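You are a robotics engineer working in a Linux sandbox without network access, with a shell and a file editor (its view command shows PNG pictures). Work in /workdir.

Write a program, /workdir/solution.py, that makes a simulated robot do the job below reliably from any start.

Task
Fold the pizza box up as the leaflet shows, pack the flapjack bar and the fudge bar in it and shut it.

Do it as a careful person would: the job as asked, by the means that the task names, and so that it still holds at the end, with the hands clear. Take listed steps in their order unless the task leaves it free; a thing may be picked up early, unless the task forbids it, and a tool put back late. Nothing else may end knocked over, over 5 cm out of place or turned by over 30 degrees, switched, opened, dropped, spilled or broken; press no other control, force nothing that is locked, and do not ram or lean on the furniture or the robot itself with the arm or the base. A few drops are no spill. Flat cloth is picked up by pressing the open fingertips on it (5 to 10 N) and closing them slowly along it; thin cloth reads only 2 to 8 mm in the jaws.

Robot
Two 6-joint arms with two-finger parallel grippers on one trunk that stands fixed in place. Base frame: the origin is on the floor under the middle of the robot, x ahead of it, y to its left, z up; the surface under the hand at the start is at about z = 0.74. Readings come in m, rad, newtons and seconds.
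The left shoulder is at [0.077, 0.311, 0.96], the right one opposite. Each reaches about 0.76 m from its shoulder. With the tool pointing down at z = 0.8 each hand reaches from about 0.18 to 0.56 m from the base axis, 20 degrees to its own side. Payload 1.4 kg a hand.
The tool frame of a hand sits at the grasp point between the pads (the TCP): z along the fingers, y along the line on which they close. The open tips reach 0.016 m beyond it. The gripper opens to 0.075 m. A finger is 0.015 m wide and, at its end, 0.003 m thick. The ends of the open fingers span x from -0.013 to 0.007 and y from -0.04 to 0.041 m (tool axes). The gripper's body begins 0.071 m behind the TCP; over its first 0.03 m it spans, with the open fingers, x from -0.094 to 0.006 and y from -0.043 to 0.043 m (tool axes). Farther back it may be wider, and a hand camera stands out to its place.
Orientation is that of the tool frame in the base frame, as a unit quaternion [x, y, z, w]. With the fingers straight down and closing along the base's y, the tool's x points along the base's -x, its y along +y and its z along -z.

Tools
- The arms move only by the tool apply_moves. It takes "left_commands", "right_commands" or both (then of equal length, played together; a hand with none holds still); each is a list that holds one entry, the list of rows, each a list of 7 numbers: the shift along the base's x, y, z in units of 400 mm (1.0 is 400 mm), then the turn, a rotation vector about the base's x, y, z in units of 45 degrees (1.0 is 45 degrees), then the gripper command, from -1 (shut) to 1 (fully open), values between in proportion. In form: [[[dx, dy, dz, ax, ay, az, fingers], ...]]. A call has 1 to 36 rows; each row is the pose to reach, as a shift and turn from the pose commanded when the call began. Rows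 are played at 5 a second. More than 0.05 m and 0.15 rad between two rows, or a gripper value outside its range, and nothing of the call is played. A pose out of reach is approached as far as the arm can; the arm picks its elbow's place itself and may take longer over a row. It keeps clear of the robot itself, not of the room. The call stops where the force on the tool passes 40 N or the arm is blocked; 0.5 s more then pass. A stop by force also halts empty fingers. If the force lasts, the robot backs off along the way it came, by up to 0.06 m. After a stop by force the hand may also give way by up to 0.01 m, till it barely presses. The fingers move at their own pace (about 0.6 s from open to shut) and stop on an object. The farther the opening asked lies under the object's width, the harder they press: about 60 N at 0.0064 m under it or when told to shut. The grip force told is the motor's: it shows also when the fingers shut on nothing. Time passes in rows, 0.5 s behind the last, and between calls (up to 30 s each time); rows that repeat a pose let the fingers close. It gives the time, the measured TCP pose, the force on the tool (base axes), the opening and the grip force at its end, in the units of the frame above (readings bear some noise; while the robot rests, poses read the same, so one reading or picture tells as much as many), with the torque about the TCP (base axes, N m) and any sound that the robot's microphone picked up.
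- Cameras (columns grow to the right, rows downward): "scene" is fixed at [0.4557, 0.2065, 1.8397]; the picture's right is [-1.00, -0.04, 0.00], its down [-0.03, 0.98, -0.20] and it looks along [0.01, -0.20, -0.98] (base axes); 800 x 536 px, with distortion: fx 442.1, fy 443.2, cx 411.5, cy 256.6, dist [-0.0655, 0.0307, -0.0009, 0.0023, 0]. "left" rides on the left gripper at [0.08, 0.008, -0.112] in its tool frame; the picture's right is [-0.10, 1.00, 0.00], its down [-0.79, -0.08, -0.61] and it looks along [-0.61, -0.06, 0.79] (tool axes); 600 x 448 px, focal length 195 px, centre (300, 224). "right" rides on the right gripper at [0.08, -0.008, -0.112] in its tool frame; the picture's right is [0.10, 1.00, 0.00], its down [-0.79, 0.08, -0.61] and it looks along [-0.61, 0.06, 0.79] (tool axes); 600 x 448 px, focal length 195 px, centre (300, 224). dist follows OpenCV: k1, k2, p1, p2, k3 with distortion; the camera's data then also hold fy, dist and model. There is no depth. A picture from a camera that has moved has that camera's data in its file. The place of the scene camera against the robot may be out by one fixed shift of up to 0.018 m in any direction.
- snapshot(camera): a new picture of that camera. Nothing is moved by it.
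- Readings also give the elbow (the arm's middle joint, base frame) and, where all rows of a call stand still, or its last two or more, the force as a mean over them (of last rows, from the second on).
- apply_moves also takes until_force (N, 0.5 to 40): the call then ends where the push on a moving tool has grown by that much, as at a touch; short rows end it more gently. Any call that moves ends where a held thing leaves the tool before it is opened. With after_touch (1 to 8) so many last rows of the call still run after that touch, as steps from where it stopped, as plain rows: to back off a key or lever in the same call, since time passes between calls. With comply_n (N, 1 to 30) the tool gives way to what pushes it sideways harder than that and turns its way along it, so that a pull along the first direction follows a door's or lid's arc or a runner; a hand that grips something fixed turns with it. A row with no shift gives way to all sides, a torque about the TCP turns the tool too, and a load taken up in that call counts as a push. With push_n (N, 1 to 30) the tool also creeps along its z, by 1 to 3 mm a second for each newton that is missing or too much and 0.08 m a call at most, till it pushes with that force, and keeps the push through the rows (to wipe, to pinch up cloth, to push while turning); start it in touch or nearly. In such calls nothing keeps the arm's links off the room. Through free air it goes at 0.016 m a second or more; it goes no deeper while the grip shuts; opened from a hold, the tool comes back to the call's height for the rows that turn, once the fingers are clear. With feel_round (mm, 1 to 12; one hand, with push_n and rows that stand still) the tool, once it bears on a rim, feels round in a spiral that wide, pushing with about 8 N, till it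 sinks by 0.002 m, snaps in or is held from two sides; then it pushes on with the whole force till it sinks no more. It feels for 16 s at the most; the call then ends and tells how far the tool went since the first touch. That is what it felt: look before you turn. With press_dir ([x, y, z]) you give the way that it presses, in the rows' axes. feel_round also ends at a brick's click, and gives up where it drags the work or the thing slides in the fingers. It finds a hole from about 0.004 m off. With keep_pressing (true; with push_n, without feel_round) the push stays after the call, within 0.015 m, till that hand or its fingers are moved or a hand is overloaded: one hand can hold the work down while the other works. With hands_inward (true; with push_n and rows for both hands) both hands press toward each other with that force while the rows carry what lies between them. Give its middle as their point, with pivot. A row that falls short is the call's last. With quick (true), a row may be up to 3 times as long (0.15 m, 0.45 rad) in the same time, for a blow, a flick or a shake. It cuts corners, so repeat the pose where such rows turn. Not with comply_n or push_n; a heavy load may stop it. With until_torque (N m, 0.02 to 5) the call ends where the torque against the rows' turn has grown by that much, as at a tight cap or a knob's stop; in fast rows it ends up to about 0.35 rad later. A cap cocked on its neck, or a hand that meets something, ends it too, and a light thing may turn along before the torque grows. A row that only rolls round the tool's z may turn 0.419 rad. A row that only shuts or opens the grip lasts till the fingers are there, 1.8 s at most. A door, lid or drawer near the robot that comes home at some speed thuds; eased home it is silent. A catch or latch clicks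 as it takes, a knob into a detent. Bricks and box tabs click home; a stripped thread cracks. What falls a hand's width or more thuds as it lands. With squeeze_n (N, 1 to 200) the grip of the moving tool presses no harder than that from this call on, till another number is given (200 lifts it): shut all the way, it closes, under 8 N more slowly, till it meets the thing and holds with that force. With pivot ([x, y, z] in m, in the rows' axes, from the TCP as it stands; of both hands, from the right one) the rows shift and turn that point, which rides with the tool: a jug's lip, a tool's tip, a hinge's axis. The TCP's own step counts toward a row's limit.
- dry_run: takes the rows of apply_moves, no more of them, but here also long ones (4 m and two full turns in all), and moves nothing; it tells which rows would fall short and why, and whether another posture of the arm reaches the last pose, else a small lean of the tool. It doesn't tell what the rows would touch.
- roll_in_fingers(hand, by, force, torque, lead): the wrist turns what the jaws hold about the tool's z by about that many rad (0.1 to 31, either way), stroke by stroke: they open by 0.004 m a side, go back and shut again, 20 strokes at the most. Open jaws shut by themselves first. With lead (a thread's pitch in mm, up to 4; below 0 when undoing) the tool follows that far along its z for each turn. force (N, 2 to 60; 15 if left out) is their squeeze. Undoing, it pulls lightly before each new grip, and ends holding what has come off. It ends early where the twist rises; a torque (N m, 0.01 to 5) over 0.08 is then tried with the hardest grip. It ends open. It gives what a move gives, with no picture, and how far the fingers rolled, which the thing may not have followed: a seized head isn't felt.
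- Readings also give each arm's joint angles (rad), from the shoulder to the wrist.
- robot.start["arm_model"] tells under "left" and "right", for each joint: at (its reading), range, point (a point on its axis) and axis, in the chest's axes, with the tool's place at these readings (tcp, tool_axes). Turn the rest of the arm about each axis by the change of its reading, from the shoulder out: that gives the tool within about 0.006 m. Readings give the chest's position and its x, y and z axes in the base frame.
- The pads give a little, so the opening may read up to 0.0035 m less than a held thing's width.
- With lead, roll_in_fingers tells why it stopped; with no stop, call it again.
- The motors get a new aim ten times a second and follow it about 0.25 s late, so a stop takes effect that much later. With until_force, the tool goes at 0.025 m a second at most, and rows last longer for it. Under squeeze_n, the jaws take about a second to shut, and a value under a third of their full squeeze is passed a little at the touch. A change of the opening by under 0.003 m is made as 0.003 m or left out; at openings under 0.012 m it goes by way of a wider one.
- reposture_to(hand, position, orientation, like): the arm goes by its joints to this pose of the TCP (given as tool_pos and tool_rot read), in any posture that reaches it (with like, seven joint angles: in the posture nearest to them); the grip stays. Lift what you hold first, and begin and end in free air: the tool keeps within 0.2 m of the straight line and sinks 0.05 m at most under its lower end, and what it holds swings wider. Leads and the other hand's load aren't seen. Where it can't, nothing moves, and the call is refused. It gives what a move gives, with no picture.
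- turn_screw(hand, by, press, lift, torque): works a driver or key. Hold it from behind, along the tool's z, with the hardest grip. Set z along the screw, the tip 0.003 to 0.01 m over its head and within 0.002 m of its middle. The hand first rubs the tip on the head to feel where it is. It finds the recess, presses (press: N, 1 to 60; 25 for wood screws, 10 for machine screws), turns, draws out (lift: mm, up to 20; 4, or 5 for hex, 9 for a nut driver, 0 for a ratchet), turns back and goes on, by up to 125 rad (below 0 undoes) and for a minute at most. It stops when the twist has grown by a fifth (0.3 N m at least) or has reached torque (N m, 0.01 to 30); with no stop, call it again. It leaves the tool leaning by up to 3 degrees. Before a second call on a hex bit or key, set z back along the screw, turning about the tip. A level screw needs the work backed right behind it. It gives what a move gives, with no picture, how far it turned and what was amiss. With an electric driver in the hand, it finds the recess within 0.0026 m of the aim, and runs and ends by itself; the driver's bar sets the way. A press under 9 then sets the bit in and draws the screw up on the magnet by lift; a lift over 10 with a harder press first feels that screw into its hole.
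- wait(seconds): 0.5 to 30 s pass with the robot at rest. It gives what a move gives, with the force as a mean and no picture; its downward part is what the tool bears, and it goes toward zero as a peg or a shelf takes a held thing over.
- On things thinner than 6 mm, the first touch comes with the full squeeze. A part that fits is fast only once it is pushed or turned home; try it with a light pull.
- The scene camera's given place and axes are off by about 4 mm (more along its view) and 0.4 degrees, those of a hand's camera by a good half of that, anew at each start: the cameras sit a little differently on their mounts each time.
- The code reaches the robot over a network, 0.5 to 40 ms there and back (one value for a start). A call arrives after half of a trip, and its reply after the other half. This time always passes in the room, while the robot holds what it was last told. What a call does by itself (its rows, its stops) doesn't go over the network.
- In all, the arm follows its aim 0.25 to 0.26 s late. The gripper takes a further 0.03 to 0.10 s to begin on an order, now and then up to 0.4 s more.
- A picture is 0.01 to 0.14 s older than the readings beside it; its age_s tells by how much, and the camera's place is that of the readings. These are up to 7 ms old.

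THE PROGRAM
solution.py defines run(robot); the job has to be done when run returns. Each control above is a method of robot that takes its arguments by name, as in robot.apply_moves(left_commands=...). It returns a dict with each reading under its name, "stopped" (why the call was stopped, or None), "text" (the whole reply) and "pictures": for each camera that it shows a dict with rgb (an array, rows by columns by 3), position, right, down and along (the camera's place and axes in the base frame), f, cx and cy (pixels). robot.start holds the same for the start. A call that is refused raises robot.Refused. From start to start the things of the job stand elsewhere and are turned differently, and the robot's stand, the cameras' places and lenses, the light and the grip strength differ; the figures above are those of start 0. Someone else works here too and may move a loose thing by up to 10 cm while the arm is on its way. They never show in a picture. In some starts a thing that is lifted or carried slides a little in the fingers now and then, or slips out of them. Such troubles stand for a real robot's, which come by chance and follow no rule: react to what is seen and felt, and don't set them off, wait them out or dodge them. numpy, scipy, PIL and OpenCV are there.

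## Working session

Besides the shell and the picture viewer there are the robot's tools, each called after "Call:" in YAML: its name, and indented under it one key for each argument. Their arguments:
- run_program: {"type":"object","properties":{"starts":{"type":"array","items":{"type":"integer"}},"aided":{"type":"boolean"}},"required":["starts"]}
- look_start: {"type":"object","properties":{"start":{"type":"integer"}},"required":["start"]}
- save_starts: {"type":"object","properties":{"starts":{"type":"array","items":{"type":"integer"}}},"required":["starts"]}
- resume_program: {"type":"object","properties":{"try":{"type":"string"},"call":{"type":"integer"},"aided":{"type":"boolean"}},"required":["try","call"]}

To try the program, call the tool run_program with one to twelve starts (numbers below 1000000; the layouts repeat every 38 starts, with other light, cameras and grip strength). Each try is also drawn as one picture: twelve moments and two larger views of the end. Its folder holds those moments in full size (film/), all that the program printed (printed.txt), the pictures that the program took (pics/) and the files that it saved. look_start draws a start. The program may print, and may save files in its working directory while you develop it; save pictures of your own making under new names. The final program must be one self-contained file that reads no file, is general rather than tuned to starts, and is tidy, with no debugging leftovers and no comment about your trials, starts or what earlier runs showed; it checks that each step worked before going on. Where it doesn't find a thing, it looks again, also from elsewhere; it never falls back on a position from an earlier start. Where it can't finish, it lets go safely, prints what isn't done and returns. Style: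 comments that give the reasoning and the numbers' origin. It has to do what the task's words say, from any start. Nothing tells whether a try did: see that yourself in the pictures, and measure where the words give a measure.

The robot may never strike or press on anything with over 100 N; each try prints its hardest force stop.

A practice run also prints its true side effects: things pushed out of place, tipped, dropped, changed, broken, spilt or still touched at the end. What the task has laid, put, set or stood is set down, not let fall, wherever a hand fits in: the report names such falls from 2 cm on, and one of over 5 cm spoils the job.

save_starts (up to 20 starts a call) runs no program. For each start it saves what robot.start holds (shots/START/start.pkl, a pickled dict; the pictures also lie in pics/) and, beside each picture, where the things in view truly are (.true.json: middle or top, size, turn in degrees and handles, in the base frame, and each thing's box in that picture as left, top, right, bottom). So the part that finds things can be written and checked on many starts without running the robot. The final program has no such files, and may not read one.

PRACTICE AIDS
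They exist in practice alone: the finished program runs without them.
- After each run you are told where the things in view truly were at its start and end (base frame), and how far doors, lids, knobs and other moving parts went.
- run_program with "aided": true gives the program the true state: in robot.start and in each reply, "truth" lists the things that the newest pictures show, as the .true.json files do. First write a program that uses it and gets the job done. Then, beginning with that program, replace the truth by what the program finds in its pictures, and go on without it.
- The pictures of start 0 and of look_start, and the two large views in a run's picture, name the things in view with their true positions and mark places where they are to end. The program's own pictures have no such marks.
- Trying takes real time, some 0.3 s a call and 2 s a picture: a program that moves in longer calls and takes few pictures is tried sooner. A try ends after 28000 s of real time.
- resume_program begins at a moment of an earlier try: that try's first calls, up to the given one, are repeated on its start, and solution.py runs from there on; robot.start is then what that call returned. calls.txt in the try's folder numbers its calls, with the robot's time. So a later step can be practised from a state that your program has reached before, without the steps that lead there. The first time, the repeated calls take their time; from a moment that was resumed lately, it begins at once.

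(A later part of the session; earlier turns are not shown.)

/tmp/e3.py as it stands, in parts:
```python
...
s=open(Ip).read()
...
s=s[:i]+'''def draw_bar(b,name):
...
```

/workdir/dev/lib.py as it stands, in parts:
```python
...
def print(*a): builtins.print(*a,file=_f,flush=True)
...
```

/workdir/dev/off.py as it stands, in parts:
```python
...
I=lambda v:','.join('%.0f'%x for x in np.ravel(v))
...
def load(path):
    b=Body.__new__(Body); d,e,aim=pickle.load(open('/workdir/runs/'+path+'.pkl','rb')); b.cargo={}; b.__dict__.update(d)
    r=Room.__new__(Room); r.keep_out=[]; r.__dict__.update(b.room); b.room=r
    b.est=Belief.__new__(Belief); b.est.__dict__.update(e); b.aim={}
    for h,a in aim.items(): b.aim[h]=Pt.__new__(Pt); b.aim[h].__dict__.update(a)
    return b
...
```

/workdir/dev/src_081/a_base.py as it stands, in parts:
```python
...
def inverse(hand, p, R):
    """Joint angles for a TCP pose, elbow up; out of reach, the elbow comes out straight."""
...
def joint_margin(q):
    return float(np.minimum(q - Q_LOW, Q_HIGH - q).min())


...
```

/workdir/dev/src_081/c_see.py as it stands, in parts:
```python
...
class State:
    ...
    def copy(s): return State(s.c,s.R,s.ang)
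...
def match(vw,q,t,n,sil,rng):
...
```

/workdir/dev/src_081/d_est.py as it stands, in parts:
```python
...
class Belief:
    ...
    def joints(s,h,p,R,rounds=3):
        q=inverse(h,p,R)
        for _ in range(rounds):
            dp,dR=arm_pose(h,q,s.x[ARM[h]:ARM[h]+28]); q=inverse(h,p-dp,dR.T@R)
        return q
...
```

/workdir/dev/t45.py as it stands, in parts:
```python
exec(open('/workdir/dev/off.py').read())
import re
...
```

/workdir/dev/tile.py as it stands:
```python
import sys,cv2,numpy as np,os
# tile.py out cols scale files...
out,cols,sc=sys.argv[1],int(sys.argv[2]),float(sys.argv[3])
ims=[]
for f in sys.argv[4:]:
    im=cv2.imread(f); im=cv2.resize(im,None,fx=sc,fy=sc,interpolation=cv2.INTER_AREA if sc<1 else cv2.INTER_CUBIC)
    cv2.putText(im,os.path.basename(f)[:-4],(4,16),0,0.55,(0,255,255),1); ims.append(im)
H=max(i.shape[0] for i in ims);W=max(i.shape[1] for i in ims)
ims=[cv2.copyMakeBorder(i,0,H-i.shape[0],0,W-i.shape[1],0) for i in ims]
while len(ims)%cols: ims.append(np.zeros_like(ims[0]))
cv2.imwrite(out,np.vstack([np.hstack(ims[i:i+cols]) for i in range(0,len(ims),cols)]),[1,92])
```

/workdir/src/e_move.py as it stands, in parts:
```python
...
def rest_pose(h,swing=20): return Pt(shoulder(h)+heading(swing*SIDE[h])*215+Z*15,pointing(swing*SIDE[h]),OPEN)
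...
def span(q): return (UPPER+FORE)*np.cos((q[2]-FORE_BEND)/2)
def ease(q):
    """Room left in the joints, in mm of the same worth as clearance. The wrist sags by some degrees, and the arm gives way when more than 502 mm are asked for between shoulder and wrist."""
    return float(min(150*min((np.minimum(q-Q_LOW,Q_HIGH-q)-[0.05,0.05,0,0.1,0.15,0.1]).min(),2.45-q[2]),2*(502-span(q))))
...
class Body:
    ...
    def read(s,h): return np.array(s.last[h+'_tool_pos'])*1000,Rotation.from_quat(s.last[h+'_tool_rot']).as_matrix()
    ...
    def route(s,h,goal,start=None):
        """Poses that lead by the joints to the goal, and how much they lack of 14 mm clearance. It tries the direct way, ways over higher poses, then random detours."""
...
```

View /workdir/runs/084_start33/film.png

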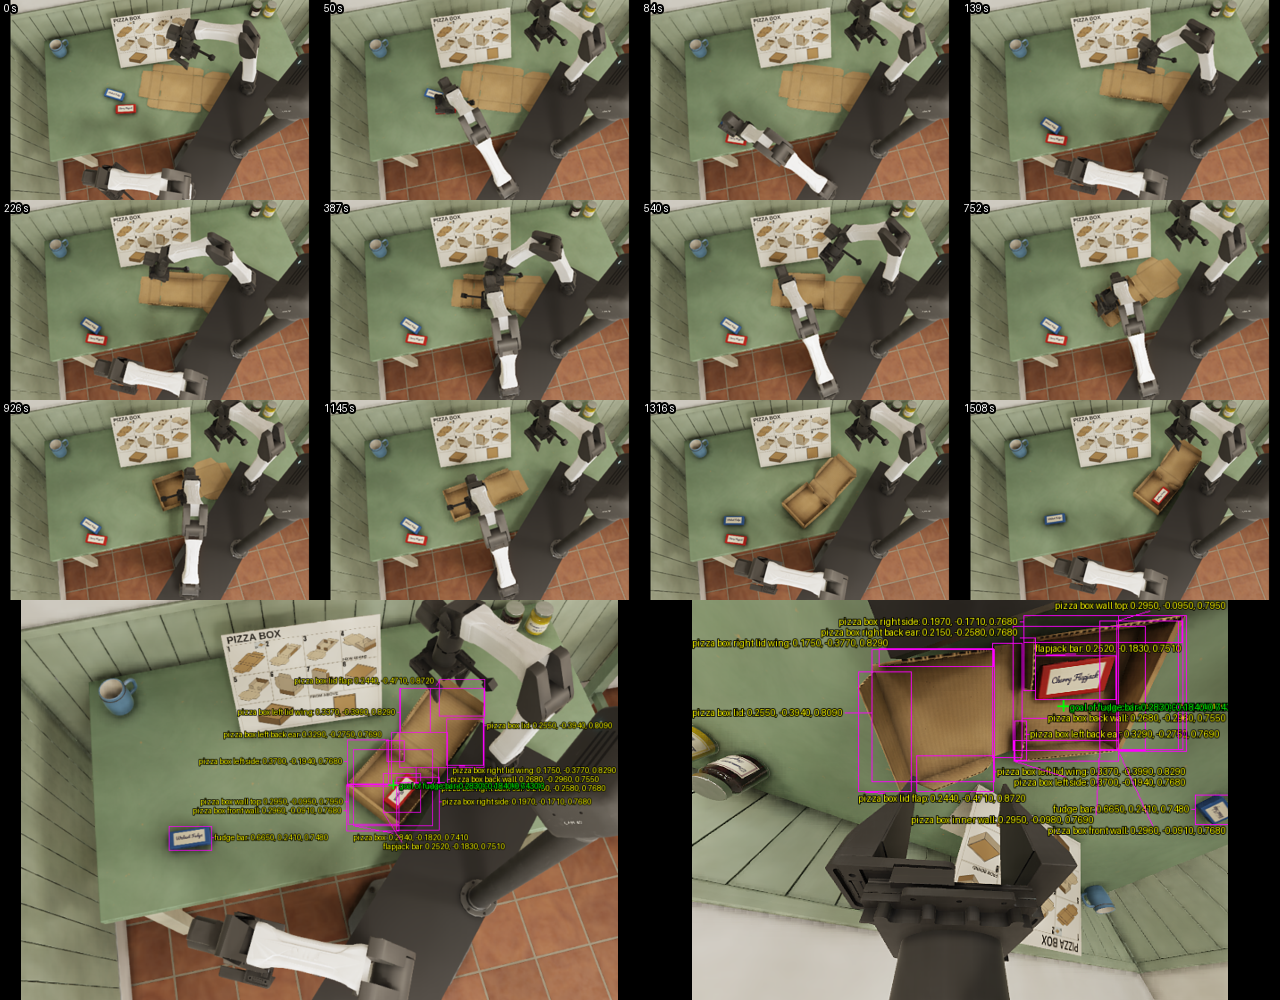

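```bash
cd /workdir; python3 dev/tile.py view/a.jpg 2 1 runs/084_start33/v116_left.jpg runs/084_start33/v121_left.jpg runs/084_start33/v123_left.jpg runs/084_start33/v128_left.jpg; n=$(grep -n '#raise the back' runs/084_start36/out.txt | head -1 | cut -d: -f1); sed -n "$n,\$p" runs/084_start36/out.txt | cut -c1-200
```

```text
#raise the back 4:r,w,1,106,-10,12 hold -19,3,0,40,-12,31 t1570 cpu294
   !!  ['head pan, tilt: [-0.164, 1.014]']
   !!  ['head pan, tilt: [-0.164, 1.014]']
  v134l  0.60/144  
   !!  ['head pan, tilt: [-0.164, 1.014]']
   !!  ['head pan, tilt: [-0.164, 1.014]']
    hold l -18,7,0 e 1,5,-3 F 5,6,25 w0/42 | 
   !!  ['head pan, tilt: [-0.164, 1.014]']
  v135r  0.68/116  
   !!  ['head pan, tilt: [-0.164, 1.014]']
   !!  ['head pan, tilt: [-0.164, 1.014]']
   !!  ['head pan, tilt: [-0.164, 1.014]']
    grasp r -251,81,26 e 0,-1,-2 F -2,-1,-1 w2/55 | 
   !!  ['head pan, tilt: [-0.164, 1.014]']
    20 r -236,80,77 e -1,-2,-4 F -1,0,-6 w3/10 | back=16 lid=4
   !!  ['head pan, tilt: [-0.164, 1.014]']
    40 r -200,81,124 e 0,-1,-2 F -5,4,-3 w3/9 | back=37
   !!  ['head pan, tilt: [-0.164, 1.014]']
    60 r -154,81,152 e -3,-1,-3 F -7,3,-5 w3/9 | back=57
   !!  ['head pan, tilt: [-0.164, 1.014]']
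    80 r -98,80,164 e -4,-2,-2 F -10,3,-6 w3/9 | back=77
   !!  ['head pan, tilt: [-0.164, 1.014]']
   !!  ['head pan, tilt: [-0.164, 1.014]']
    back r -185,79,135 e 4,-3,4 F 5,-4,2 w3/9 | back=43 lid=6
   !!  ['head pan, tilt: [-0.164, 1.014]']
  v136r  0.49/91 back=28 
@40 1608.6
#pack the flapjack 0  t1609 cpu297
pack 7,7,5,4 32,0,90 8 left -1,1,-2,-7
   !!  ['head pan, tilt: [-0.164, 1.014]']
   !!  ['head pan, tilt: [-0.164, 1.014]']
   !!  ['head pan, tilt: [-0.164, 1.014]']
bar 0.61 540,236,158 536,228,154 true 539,230,748,-20,0
   !!  ['head pan, tilt: [-0.164, 1.014]']
   !!  ['head pan, tilt: [-0.164, 1.014]']
    down l 191,-72,11 e 0,2,-2 F 0,-5,2 w75/0 | 
   !!  ['head pan, tilt: [-0.164, 1.014]']
   !!  ['head pan, tilt: [-0.164, 1.014]']
    grip l 191,-72,12 e -1,1,-1 F 0,5,0 w48/6 | 
lack 10
   !!  ['head pan, tilt: [-0.164, 1.014]']
   !!  ['head pan, tilt: [-0.164, 1.014]']
  v137l  0.61/158 lid=-1 
   !!  ['head pan, tilt: [-0.164, 1.014]']
    set l 33,0,15 e 1,-1,2 F 0,-1,4 w48/5 | 
   !!  ['head pan, tilt: [-0.164, 1.014]']
   !!  ['head pan, tilt: [-0.164, 1.014]']
bar 0.66 3,2,2 true 445,87,751,-8,0
@41 1639.2
#pack the fudge 0  t1639 cpu300
pack 4 -36,0,270 8 left -1,-12,-34,-4
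   !!  ['head pan, tilt: [-0.164, 1.014]']
bar 0.64 660,244,116 644,236,116 true 656,239,748,117,0
   !!  ['head pan, tilt: [-0.164, 1.014]']
   !!  ['head pan, tilt: [-0.164, 1.014]']
    down l 205,-196,11 e -1,2,-2 F 3,-8,2 w75/0 | 
   !!  ['head pan, tilt: [-0.164, 1.014]']
   !!  ['head pan, tilt: [-0.164, 1.014]']
    grip l 207,-200,12 e 1,-2,-2 F 1,-9,2 w48/4 | 
lack -48
   !!  ['head pan, tilt: [-0.164, 1.014]']
   !!  ['head pan, tilt: [-0.164, 1.014]']
bar 0.52 229,226,-56 true 654,238,748,116,0
@42 1653.7
#pack the fudge 0  t1654 cpu302
pack -2 -36,0,270 3 left -1,-6,-34,-8
STUCK no clear way for the left arm
   !!  ['head pan, tilt: [-0.164, 1.014]']
   !!  ['head pan, tilt: [-0.164, 1.014]']
@43 1658.2
#pack the fudge 0  t1658 cpu303
pack -1 -36,0,270 5 left -1,-24,-42,-6
STUCK no clear way for the left arm
   !!  ['head pan, tilt: [-0.164, 1.014]']
   !!  ['head pan, tilt: [-0.164, 1.014]']
@44 1662.2
#pack the fudge 0  t1662 cpu304
pack -20 -36,0,270 -15 left 1,-16,51,0
STUCK no hand can take the fudge bar to the box
   !!  ['head pan, tilt: [-0.164, 1.014]']
   !!  ['head pan, tilt: [-0.164, 1.014]']
@45 1665.7
#pack the fudge 0  t1666 cpu304
pack -19 -36,0,270 -15 left 1,-1,58,-4
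STUCK no hand can take the fudge bar to the box
   !!  ['head pan, tilt: [-0.164, 1.014]']
   !! row 4 (left hand):  limit at 40 N (the readings are ['head pan, tilt: [-0.164, 1.014]']
   !!  ['head pan, tilt: [-0.164, 1.014]']
GIVE UP pack the fudge
   !!  ['head pan, tilt: [-0.164, 1.014]']
   !!  ['head pan, tilt: [-0.164, 1.014]']
   !!  ['head pan, tilt: [-0.164, 1.014]']
   !!  ['head pan, tilt: [-0.164, 1.014]']
```

View /workdir/view/a.jpg

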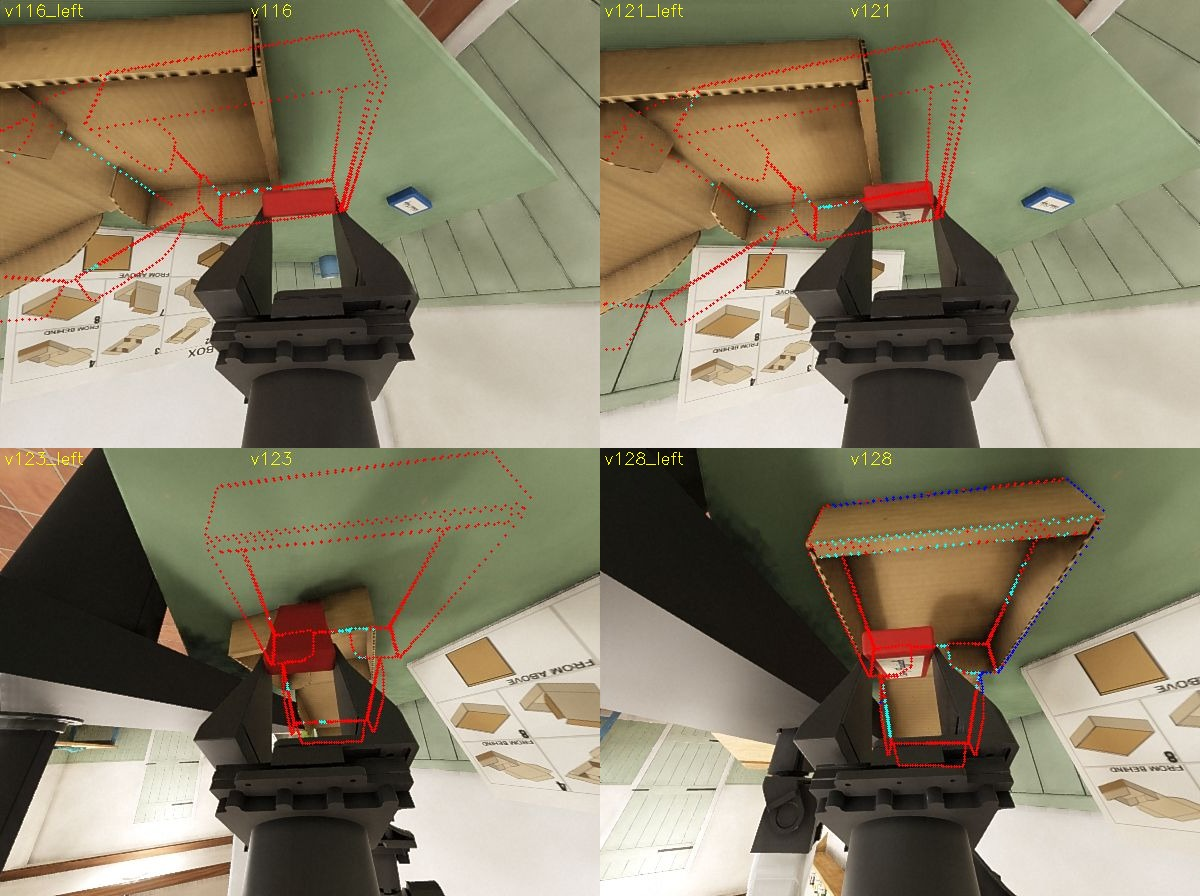

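```bash
cd /workdir; cat src/a_base.py; cat dev/off.py; cat src/e_watch.py
```

```text
import copy
import re
from collections import Counter, namedtuple
from contextlib import suppress

import numpy as np
import cv2
from scipy.spatial.distance import cdist
from scipy.spatial.transform import Rotation

X, Y, Z = np.eye(3)
TABLE = 740.0


def turn(vec):
    """Rotation matrix of a rotation vector in radians."""
    return cv2.Rodrigues(np.array(vec, float))[0]


def rot(axis, degrees):
    return turn(np.asarray(axis, float) * np.radians(degrees))


def rotvec(R):
    return Rotation.from_matrix(R).as_rotvec()


def unit(v):
    return np.asarray(v, float) / (np.linalg.norm(v) + 1e-12)


def cross(a, b):
    return np.array([a[1] * b[2] - a[2] * b[1], a[2] * b[0] - a[0] * b[2], a[0] * b[1] - a[1] * b[0]])


def heading(degrees):
    return np.array([np.cos(np.radians(degrees)), np.sin(np.radians(degrees)), 0.0])


def azimuth(v):
    return np.degrees(np.arctan2(v[1], v[0]))


def wrap(degrees):
    return (degrees + 180) % 360 - 180


def ramp(x, a, b):
    t = np.clip((x - a) / (b - a), 0, 1)
    return t * t * (3 - 2 * t)


# ---------------------------------------------------------------- the arms
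# Link lengths and joint ranges are those of robot.start["arm_model"].
HANDS = ('left', 'right')
SIDE = {'left': 1, 'right': -1}
UPPER, FORE, FORE_BEND, WRIST = 264.0, 252.3, 0.2401, 73.7
TOOL = np.array([44.0, 0.0, 166.6])
Q_LOW = np.array([-2.58, -1.536, 0.40, -1.536, 0.035, -2.059])
Q_HIGH = np.array([2.58, 2.059, 3.054, 1.536, 3.107, 2.059])
TIP = np.array([4.0, 0.0, 16.0])
OPEN = 75.0


def shoulder(hand):
    return np.array([60.0, 300.0 * SIDE[hand], 960.0])


def forward(hand, q):
    """TCP, tool axes, and a point on and the axis of each joint."""
    s = -SIDE[hand]
    out = np.array([np.cos(s * q[0]), np.sin(s * q[0]), 0.0])
    side = np.array([-out[1], out[0], 0.0])

    def link(a):
        return np.sin(a) * out + np.cos(a) * Z

    p0 = shoulder(hand)
    p1 = p0 + 20 * out
    p2 = p1 + UPPER * link(q[1])
    p3 = p2 + FORE * link(q[1] + q[2] - FORE_BEND)
    a = q[1] + q[2] + q[3]
    p4 = p3 + WRIST * link(a)
    x0 = link(a + np.pi / 2)
    b, c = s * (q[4] - np.pi / 2), s * q[5]
    z = np.cos(b) * link(a) - np.sin(b) * side
    y0 = np.cos(b) * side + np.sin(b) * link(a)
    R = np.array([np.cos(c) * x0 + np.sin(c) * y0, np.cos(c) * y0 - np.sin(c) * x0, z]).T
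    return p4 + R @ TOOL, R, np.array([p0, p1, p2, p3, p4, p4]), np.array([s * Z, side, side, side, s * x0, s * z])


def inverse(hand, p, R):
    """Joint angles for a TCP pose, elbow up; out of reach, the elbow comes out straight."""
    s = -SIDE[hand]
    w = p - R @ TOOL - shoulder(hand)
    az = np.arctan2(w[1], w[0])
    out = np.array([np.cos(az), np.sin(az), 0.0])
    z = R[:, 2]
    b = np.arcsin(np.clip(z[1] * out[0] - z[0] * out[1], -1, 1))
    a = np.arctan2(z @ out, z[2]) % (2 * np.pi)
    r, h = np.hypot(w[0], w[1]) - 20 - WRIST * np.sin(a), w[2] - WRIST * np.cos(a)
    e = np.arccos(np.clip((r * r + h * h - UPPER ** 2 - FORE ** 2) / (2 * UPPER * FORE), -1, 1))
    q1 = np.arctan2(r, h) - np.arctan2(FORE * np.sin(e), UPPER + FORE * np.cos(e))
    x0 = np.cos(a) * out - np.sin(a) * Z
    c = np.arctan2(R[:, 0] @ cross(z, x0), R[:, 0] @ x0)
    return np.array([s * az, q1, e + FORE_BEND, a - q1 - e - FORE_BEND, np.pi / 2 - s * b, s * c])


def joint_margin(q):
    return float(np.minimum(q - Q_LOW, Q_HIGH - q).min())


def weight_torque(points, axes, R):
    """Torque (N m) of the links' weight on joints 2 to 5, from rough link masses."""
    torque = np.zeros(6)
    for kg, at, n in ((1.3, (points[1] + points[2]) / 2, 2), (1.0, (points[2] + points[3]) / 2, 3),
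                      (0.45, points[4], 4), (0.9, points[4] + 70 * R[:, 2], 5)):
        d = at - points[:n]
        torque[:n] -= 9.81e-3 * kg * (axes[:n, 0] * d[:, 1] - axes[:n, 1] * d[:, 0])
    return torque[1:5]


def pointing(az, tilt=0.0, roll=0.0):
    """Tool axes: fingers leaning `tilt` degrees from straight down toward azimuth `az`, then rolled."""
    return rot(Z, az) @ rot(Y, -tilt) @ np.diag([-1.0, 1.0, -1.0]) @ rot(Z, -roll)
import pickle,glob,json,sys,time
exec(''.join(open(f).read() for f in sorted(glob.glob('/workdir/src/[a-y]_*.py'))))
np.set_printoptions(suppress=True,linewidth=200,precision=1)
I=lambda v:','.join('%.0f'%x for x in np.ravel(v))
log=lambda *a:None
LAY=pickle.load(open('/workdir/dev/layouts.pkl','rb')); LAY[14]['edge']=(0,175); LAY[29]['edge']=(-45,172); LAY[34]['edge']=(-45,122); LAY[27]['edge']=(-45,125)
class R0: pass
def body(k):
    r=R0(); r.start=pickle.load(open(f'/workdir/shots/{k}/start.pkl','rb')); b=Body(r); L=LAY[k]; b.room=Room(L['edge'],L['leaf'],dict(L['bars']))
    b.est.x[:2]=L['box'][:2]; b.est.x[5]=np.radians(L['box'][2]); b.aim={h:rest_pose(h) for h in HANDS}; return b
def fmt(r): return '%.0f:'%r[0]+','.join(x[0] if isinstance(x,str) else I(x) for x in r[1])
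def at(place,ang={}): return State([*place[:2],TABLE],rot(Z,place[2]),ang)
def load(path):
    b=Body.__new__(Body); d,e,aim=pickle.load(open('/workdir/runs/'+path+'.pkl','rb')); b.cargo={}; b.__dict__.update(d)
    r=Room.__new__(Room); r.keep_out=[]; r.__dict__.update(b.room); b.room=r
    b.est=Belief.__new__(Belief); b.est.__dict__.update(e); b.aim={}
    for h,a in aim.items(): b.aim[h]=Pt.__new__(Pt); b.aim[h].__dict__.update(a)
    return b
def why(b,h,pt,card,touch=None,other=None,bar=None):
    "what limits a pose"
    q=inverse(h,pt.tcp,pt.R); P=arm_balls(h,q,pt.w); q=b.est.joints(h,pt.tcp,pt.R); m=150*(np.minimum(q-Q_LOW,Q_HIGH-q)-[0.05,0.05,0,0.1,0.15,0.1])
    out={'j%d'%(m.argmin()+1):m.min(),'elbow':150*(2.45-q[2]),'reach':2*(502-span(q))}
    gaps=card.gaps(P)-CARD_MARGIN; table=P[:,2]-TABLE-RADII-10*~SOFT
    if touch is not None:
        for n in touch: gaps[NAMES.index(n),SOFT]=np.inf
        table[DEPTH<25]=np.inf
    i,j=np.unravel_index(gaps.argmin(),gaps.shape); out['%s@%d'%(NAMES[i],DEPTH[j])]=gaps.min(); out['table@%d'%DEPTH[table.argmin()]]=table.min()
    solid=(beyond(P,b.room.solids(bar))-RADII[:,None]).min(0)-[14,20,6,6][:len(b.room.solids(bar))]; out[['chest','leaf','bar','bar'][solid.argmin()]]=solid.min()
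    if other is not None: out['other']=min(apart(P,other)-6,apart(arm_balls(h,q+pressing(h,q,pt),pt.w),other)-10)
    if np.linalg.norm(pt.f)>5: out['lag']=500*(MOST_LAG-abs(pressing(h,q,pt)[1]))
    return ' '.join('%s:%.0f'%(k,v) for k,v in sorted(out.items(),key=lambda f:f[1])[:2])
# ---------------------------------------------------------------- keeping track of the box
CAMERA,GAZES=np.array([80.,0,-112]),np.array([unit(v) for v in([-0.2,0,0.98],[-0.33,0.4,0.87],[-0.33,-0.4,0.87])])
def place_of(st): return np.array([*st.c[:2],azimuth(st.R[:,0])])
def placed(st,place): return State([*place[:2],TABLE],rot(Z,place[2]),st.ang)
def way(a,b):
    """The change of place and heading from a to b."""
    return np.array([b[0]-a[0],b[1]-a[1],wrap(b[2]-a[2])])
def leaning(h,p,tilt,side,roll):
    """Tool axes at p: fingers tilted away from the shoulder, tilted sideways, and rolled."""
    az=azimuth(p-shoulder(h)); return rot(heading(az),side)@pointing(az,tilt,roll)
def observe(b,camera,steady=True,options=({},)):
    """Take a picture and bring the belief up to date. Each option gives the ranges that some creases may now have; the one that fits best is taken.
    With `steady`, a box that has moved ends the step, whose plan no longer holds."""
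    before=b.est.box(); vw=b.vw=b.look(camera); prior=b.est; prior.loosen(creases=0.7); found=[]
    for wide in(False,True):
        for ranges in(*options,*(d for d in b.doubts if d not in options)):
            est=copy.deepcopy(prior)
            for name,(low,high) in ranges.items(): est.expect(name,(low+high)/2,(high-low)/4.5+1)
            if wide: est.loosen(place=15,yaw=5,creases=5)
            seen=est.see(vw,(30,20,12,8,5,4,3),tries=8) if wide else est.see(vw)
            found.append((vw.score if seen else -1e6*(1+(seen is False))-len(found),seen,est))
            if seen and vw.share>0.88 and vw.miss<0.07*vw.count: break
        _,seen,b.est=max(found,key=lambda f:f[0])
        if seen is not False: break
    record(b,vw,seen); st=b.est.box()
    if seen is False: raise Lost('the box is not as expected')
    if steady and np.linalg.norm(way(place_of(before),place_of(st))*[1,1,3])>25: raise Stuck('the box has moved')
    if steady and max(abs(st.ang[n]-before.ang[n]) for n in HINGES)>25: raise Stuck('a crease has given way')
    return st
def go_to_view(b,h,target,rolls=(-100,100),eyes=(),near=None):
    """Bring the hand's camera to where the target shows above the fingers, away from the places in `eyes`, or near a given one."""
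    card=Card(b.est.box()); other=b.bulk(OTHER[h])
    def pose(dx,dy,z,*lean):
        p=np.array([target[0]+dx,target[1]+dy,TABLE+z]); return Pt(p,leaning(h,p,*lean),OPEN)
    def score(*x):
        pt=pose(*x); eye=pt.point(CAMERA); sight=(target-eye)@pt.R; off=np.degrees(np.arccos(min((GAZES[:1 if near is None else 3]@unit(sight)).max(),1)))
        novel=min([np.linalg.norm(eye-e) for e in eyes]+[150]) if near is None else -2*np.linalg.norm(eye-near)
        return min(b.spare(h,pt,card,None,other),22)-0.25*max(off-8,0)-0.5*max(off-16,0)*(near is not None)-0.04*abs(np.linalg.norm(sight)-220)-0.05*np.hypot(*x[3:5])+0.08*novel
    b.travel(h,pose(*search(score,(-200,200),(-200,200),(70,190),(-15,45),(-25,25),rolls)[1]))
def panel_middle(st,name):
    R,t=st.frames()[name]; return t+R[:,:2]@POLY[NAMES.index(name)].mean(0)
def review(b,h):
    """See which of the outcomes (options as for observe) a step has had; look from elsewhere while a crease is unclear."""
    options=b.outcomes or({},); b.est.loosen(place=6,yaw=2,creases=1.5); eyes=[]; st=observe(b,h,False,options); b.outcomes=()
    for _ in range(4):
        unsure=[n for n in options[0] if b.est.doubt(n)>(4 if len(eyes)<2 else 7) and n!='top']
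        if not unsure: break
        eyes.append(b.vw.p); go_to_view(b,h,panel_middle(st,max(unsure,key=b.est.doubt)),eyes=eyes); st=observe(b,h,False)
    return st
def take_stock(b):
    """See what has come of a step that was broken off."""
    target=panel_middle(b.est.box(),next(iter(b.outcomes[0]),'base')); h='left' if target[1]>0 else 'right'
    b.travel(OTHER[h],rest_pose(OTHER[h])); go_to_view(b,h,target); b.est.loosen(place=10,yaw=4); review(b,h)
def scene_views(b):
    """Pictures of the scene camera, with the arms swung further aside each time, as they may hide what is looked for."""
    for swing in(20,65,-10):
        for h in HANDS:
            pt=rest_pose(h,swing)
            if np.linalg.norm(b.aim[h].tcp-pt.tcp)>5: b.go(h,pt,free=True)
        yield b.look('scene')
def calibrate(b,hands=HANDS):
    """Two pictures of the box with the wrist rolled either way tell a hand's errors from its camera's."""
    views=[]
    for h in hands:
        for rolls in((-75,-30),(30,75)):
            st=b.est.box(); go_to_view(b,h,st.c+st.R[:,0]*(50 if h=='left' else -60),rolls); seen=b.est.see(vw:=b.look(h),(30,20,12,8,5,4,3),tries=10); record(b,vw,seen); views.append(vw)
        b.travel(h,rest_pose(h))
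    return views
def survey(b):
    """Find the blank, the bars, the leaflet and the table's edge."""
    finders={'blank':(0.6,lambda vw:find_box(vw,b.est.box(),np.arange(0,360,8))),'leaflet':(0.9,find_leaflet),**{n:(0.5,lambda vw,n=n:find_bar(vw,n)) for n in BARS}}
    found={n:(-np.inf,) for n in finders}; views=[]; b.est.locate((400,-130,0),30)
    for vw in scene_views(b):
        views.append(vw)
        for n,(enough,find) in finders.items():
            if found[n][0]<enough: found[n]=max(found[n],find(vw))
        if all(found[n][0]>=finders[n][0] for n in finders): break
    log('survey',len(views),*('%s %.2f %s'%(n[:4],v[0],I(v[1:])) for n,v in found.items()))
    if found['blank'][0]<0.15: raise Stuck('the blank was not found')
    views+=[b.look(h) for h in HANDS]; b.est.locate(found['blank'][1:],8)
    b.room=Room(find_edge(views)[1:],found['leaflet'][1:],{n:found[n][1:] for n in BARS if found[n][0]>0.25})
    b.est.see(views[-3]); record(b,views[-3],None); views=views[:-2]+calibrate(b); b.room.edge=find_edge(views)[1:]; log('edge',I(b.room.edge))
    for n in list(b.room.bars): b.room.bars[n]=max(find_bar(b.est.view('scene',vw.pic,None),n) for vw in views if vw.name=='scene')[1:]
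def refind(b):
    """With the arms out of the way, find the box wherever it has got to, then see it from near."""
    st=b.est.box(); best=(-np.inf,)
    for vw in scene_views(b):
        for ranges in(*(b.outcomes or[{}]),*b.doubts):
            guess=st.copy(); guess.ang.update({n:np.mean(r) for n,r in ranges.items()})
            best=max(best,(*find_box(vw,guess,place_of(st)[2]+np.arange(-48,49,8)),ranges),key=lambda f:f[0])
        if best[0]>0.5: break
    log('refind %.2f'%best[0],I(best[1:4]),best[4])
    for n,free in zip(HINGES,b.est.free):
        low,high=best[4].get(n,(st.ang[n]-7,st.ang[n]+7))
        if free and abs(low+high)>6: b.est.expect(n,(low+high)/2,(high-low)/4.5+1)
    if best[0]>0.1: b.est.locate(best[1:4],8)
    calibrate(b,['right'])
```

```bash
cd /workdir; cat > dev/t46.py <<'E'
exec(open('/workdir/dev/off.py').read())
for ck in ('084_start36/ck_42','084_start33/ck_40'):
    b=load(ck); h='left'; a=b.aim[h]; q=inverse(h,a.tcp,a.R); m=b.est.joints(h,a.tcp,a.R,1)
    print(ck,I(a.tcp),np.round(q,2).tolist(),np.round(m,2).tolist(),'span',span(q),span(m),'jm',joint_margin(q),ease(q),ease(m))
    print(b.route(h,rest_pose(h))[0])
E
python3 dev/t46.py; grep -n "def joints" -A14 src/d_est.py; grep -n "def come_clear" -A22 src/*.py | cut -d- -f3- | cut -c1-260; grep -n "def follow" -A14 src/*.py | cut -d- -f3- | cut -c1-260;  grep -n "def make_way" -A8 src/*.py | cut -d- -f3- | cut -c1-260
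```

```text
084_start36/ck_42 662,239,841 [0.03, 1.36, 0.24, 1.19, 1.08, -1.02] [0.04, 1.35, 0.24, 1.14, 1.09, -0.99] span 516.3 516.3 jm -0.15990000000000001 -28.59999999999991 -28.59999999999991
-47.970000000000006
084_start33/ck_40 661,233,840 [0.24, 1.38, 0.24, 1.08, 2.23, 0.78] [0.25, 1.22, 0.56, 0.87, 2.24, 0.85] span 516.3 509.72188332189364 jm -0.15990000000000001 -28.59999999999991 -15.443766643787285
-47.970000000000006
42:    def joints(s,h,p,R,rounds=3):
43-        q=inverse(h,p,R)
44-        for _ in range(rounds):
45-            dp,dR=arm_pose(h,q,s.x[ARM[h]:ARM[h]+28]); q=inverse(h,p-dp,dR.T@R)
46-        return q
47-    def camera(s,name,pic,tool,x):
48-        p,R=cam_of(pic); p=p*1000
49-        if name=='scene': return p+x[SCENE:SCENE+3],turn(x[SCENE+3:])@R
50-        tp,tR=s.true(name,*tool,x); o=ARM[name]; M=tR@turn(x[o+9:o+12])@tool[1].T
51-        return tp+tR@x[o+6:o+9]+M@(p-tool[0]),M@R
52-    def view(s,name,pic,tool):
53-        vw=View(pic,s.hue[name]); vw.name,vw.tool=name,tool; vw.p,vw.R=s.camera(name,pic,tool,s.x); return vw
54-    def see(s,vw,ranges=(20,14,9,6,4,3),tries=5):
55-        """Take in a picture. True: it fits. False: it shows that the box is not as believed. None: too little of the box shows."""
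56-        name=vw.name; p0,R0=s.camera(name,vw.pic,vw.tool,s.x); pivot=p0 if name=='scene' else s.true(name,*vw.tool)[0]
src/f_fold.py:130:def come_clear(b):
    """End all pushing, and lift both hands off the work together, so that neither gets in the other's way; then draw them apart."""
    b.holding={}; eased={}
    for h in HANDS: pt=b.here(h); eased[h]=pt.but(w=max(pt.w,20))
    lift=max(TABLE+85-min(pt.point(TIP)[2] for pt in eased.values()),0); near=apart(b.balls('left'),b.bulk('right'))<60
    raised={h:pt.but(Z*lift) for h,pt in eased.items() if near or lift>10 and pt.point(TIP)[2]<TABLE+75}
    parted={h:pt.but(unit((shoulder(h)-pt.tcp)*[1,1,0])*55) for h,pt in raised.items() if near}
    for poses in({h:eased[h] for h in raised},raised,parted):
        with suppress(Stuck):
            if poses: b.play({h:b.path(h,[pt],step=14) for h,pt in poses.items()},squeeze_n=200,again=1,carry_on=True)
def make_way(b,h):
    let_go(b,h)
    if not b.at_rest(h): b.travel(h,rest_pose(h))
def take_hold(b,h,how):
    """Have the other hand hold the box for hand h. 18 N on the card gives 10 N of friction, twice what a fold takes."""
    g=OTHER[h]; let_go(b,h)
    if b.holding.get(g)==how: return
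    make_way(b,h); let_go(b,g); rim=how[2]>0; b.travel(g,hold_pose(b.est.box(),g,*how,up=35 if rim else 65)); st=observe(b,g)
    over=hold_pose(st,g,*how,up=7); shift=follow(b,g,[over],step=14,most=10)
    if rim: shift=settle(b,g,over,shift,most=10)
    pt=hold_pose(st,g,*how,press=14 if rim else 18).but(shift*[1,1,0]); b.holding[g]=how; b.go(g,pt,pt,pt,again=1); rep(b,g,'hold')
def follow(b,h,pts,shift=None,step=9,most=25,**kw):
    """Go through the poses, aiming off by `shift`; return the shift that also makes up for the error now left."""
src/f_fold.py:151:def follow(b,h,pts,shift=None,step=9,most=25,**kw):
    """Go through the poses, aiming off by `shift`; return the shift that also makes up for the error now left."""
    shift=np.zeros(3) if shift is None else shift
    b.go(h,*(p.but(shift,grip=p.grip) for p in pts),step=step,again=1,carry_on=True,**kw); err=pts[-1].point()-b.here(h).point(pts[-1].at); b.err=err; b.err_t=b.last['time_s']
    shift=shift+0.9*err; return shift*min(1,most/np.linalg.norm(shift))
def settle(b,h,pt,shift,times=2,**kw):
    for _ in range(times):
        if np.linalg.norm(b.err)>2.5: shift=follow(b,h,[pt,pt],shift,**kw)
    return shift
# ---------------------------------------------------------------- folding a flap with two hands
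def scoop_pose(J,L,angle,start,lean,gap=0,force=(0,0),w=34):
    """The outer pad behind a flap that stood at `start`: the flap's edge bears on the pad until the flap is the steeper of the two, then the fingertip bears on the flap. `force` is (toward the crease, round it)."""
    face=max(angle,90+lean); overlap=np.interp(angle,[35,80],[min(L*np.sin(np.radians(start))+THICK/2,14),14])
    tip=arc(L,angle)-arc(overlap,face)+arc(THICK/2*np.cos(np.radians(face-angle))+3*ramp(angle,95,150),face-90)
    return J.pose(1,tip+[gap,0],lean,w,arc(-force[0],angle)+arc(force[1],angle+90))
src/f_fold.py:140:def make_way(b,h):
    let_go(b,h)
    if not b.at_rest(h): b.travel(h,rest_pose(h))
def take_hold(b,h,how):
    """Have the other hand hold the box for hand h. 18 N on the card gives 10 N of friction, twice what a fold takes."""
    g=OTHER[h]; let_go(b,h)
    if b.holding.get(g)==how: return
    make_way(b,h); let_go(b,g); rim=how[2]>0; b.travel(g,hold_pose(b.est.box(),g,*how,up=35 if rim else 65)); st=observe(b,g)
    over=hold_pose(st,g,*how,up=7); shift=follow(b,g,[over],step=14,most=10)
```

```bash
cd /workdir; cat > dev/t47.py <<'E'
import glob,re,cv2,numpy as np
rows=[]
for f in sorted(glob.glob('/workdir/runs/08[1-4]_start*/out.txt')):
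    L=[l for l in open(f) if '!!' not in l]
    for i,l in enumerate(L):
        if l.startswith('pack '):
            how=l.split()[-1].split(',')
            for m in L[i+1:i+7]:
                if m[0] in '#@': break
                v=re.match(r'  v(\d+)([lr])',m)
                if v: rows.append((abs(int(how[1])),how[2],f[:-7]+'v%03d_%s.jpg'%(int(v.group(1)),{'l':'left','r':'right'}[v.group(2)]))); break
rows.sort(); print([r[0] for r in rows])
ims=[]
for a,p,f in [r for r in rows if r[0]>=4][:30]:
    im=cv2.imread(f)[110:290,200:400].copy(); cv2.putText(im,'%d/%s'%(a,p),(4,16),0,0.6,(0,255,255),2); ims.append(im)
while len(ims)%6: ims.append(ims[0]*0)
cv2.imwrite('/workdir/view/a.jpg',np.vstack([np.hstack(ims[i:i+6]) for i in range(0,len(ims),6)]))
E
python3 dev/t47.py
```

```text
[0, 0, 0, 0, 0, 0, 0, 0, 0, 1, 1, 1, 1, 2, 2, 3, 4, 17, 23, 24, 25, 25, 25]
```

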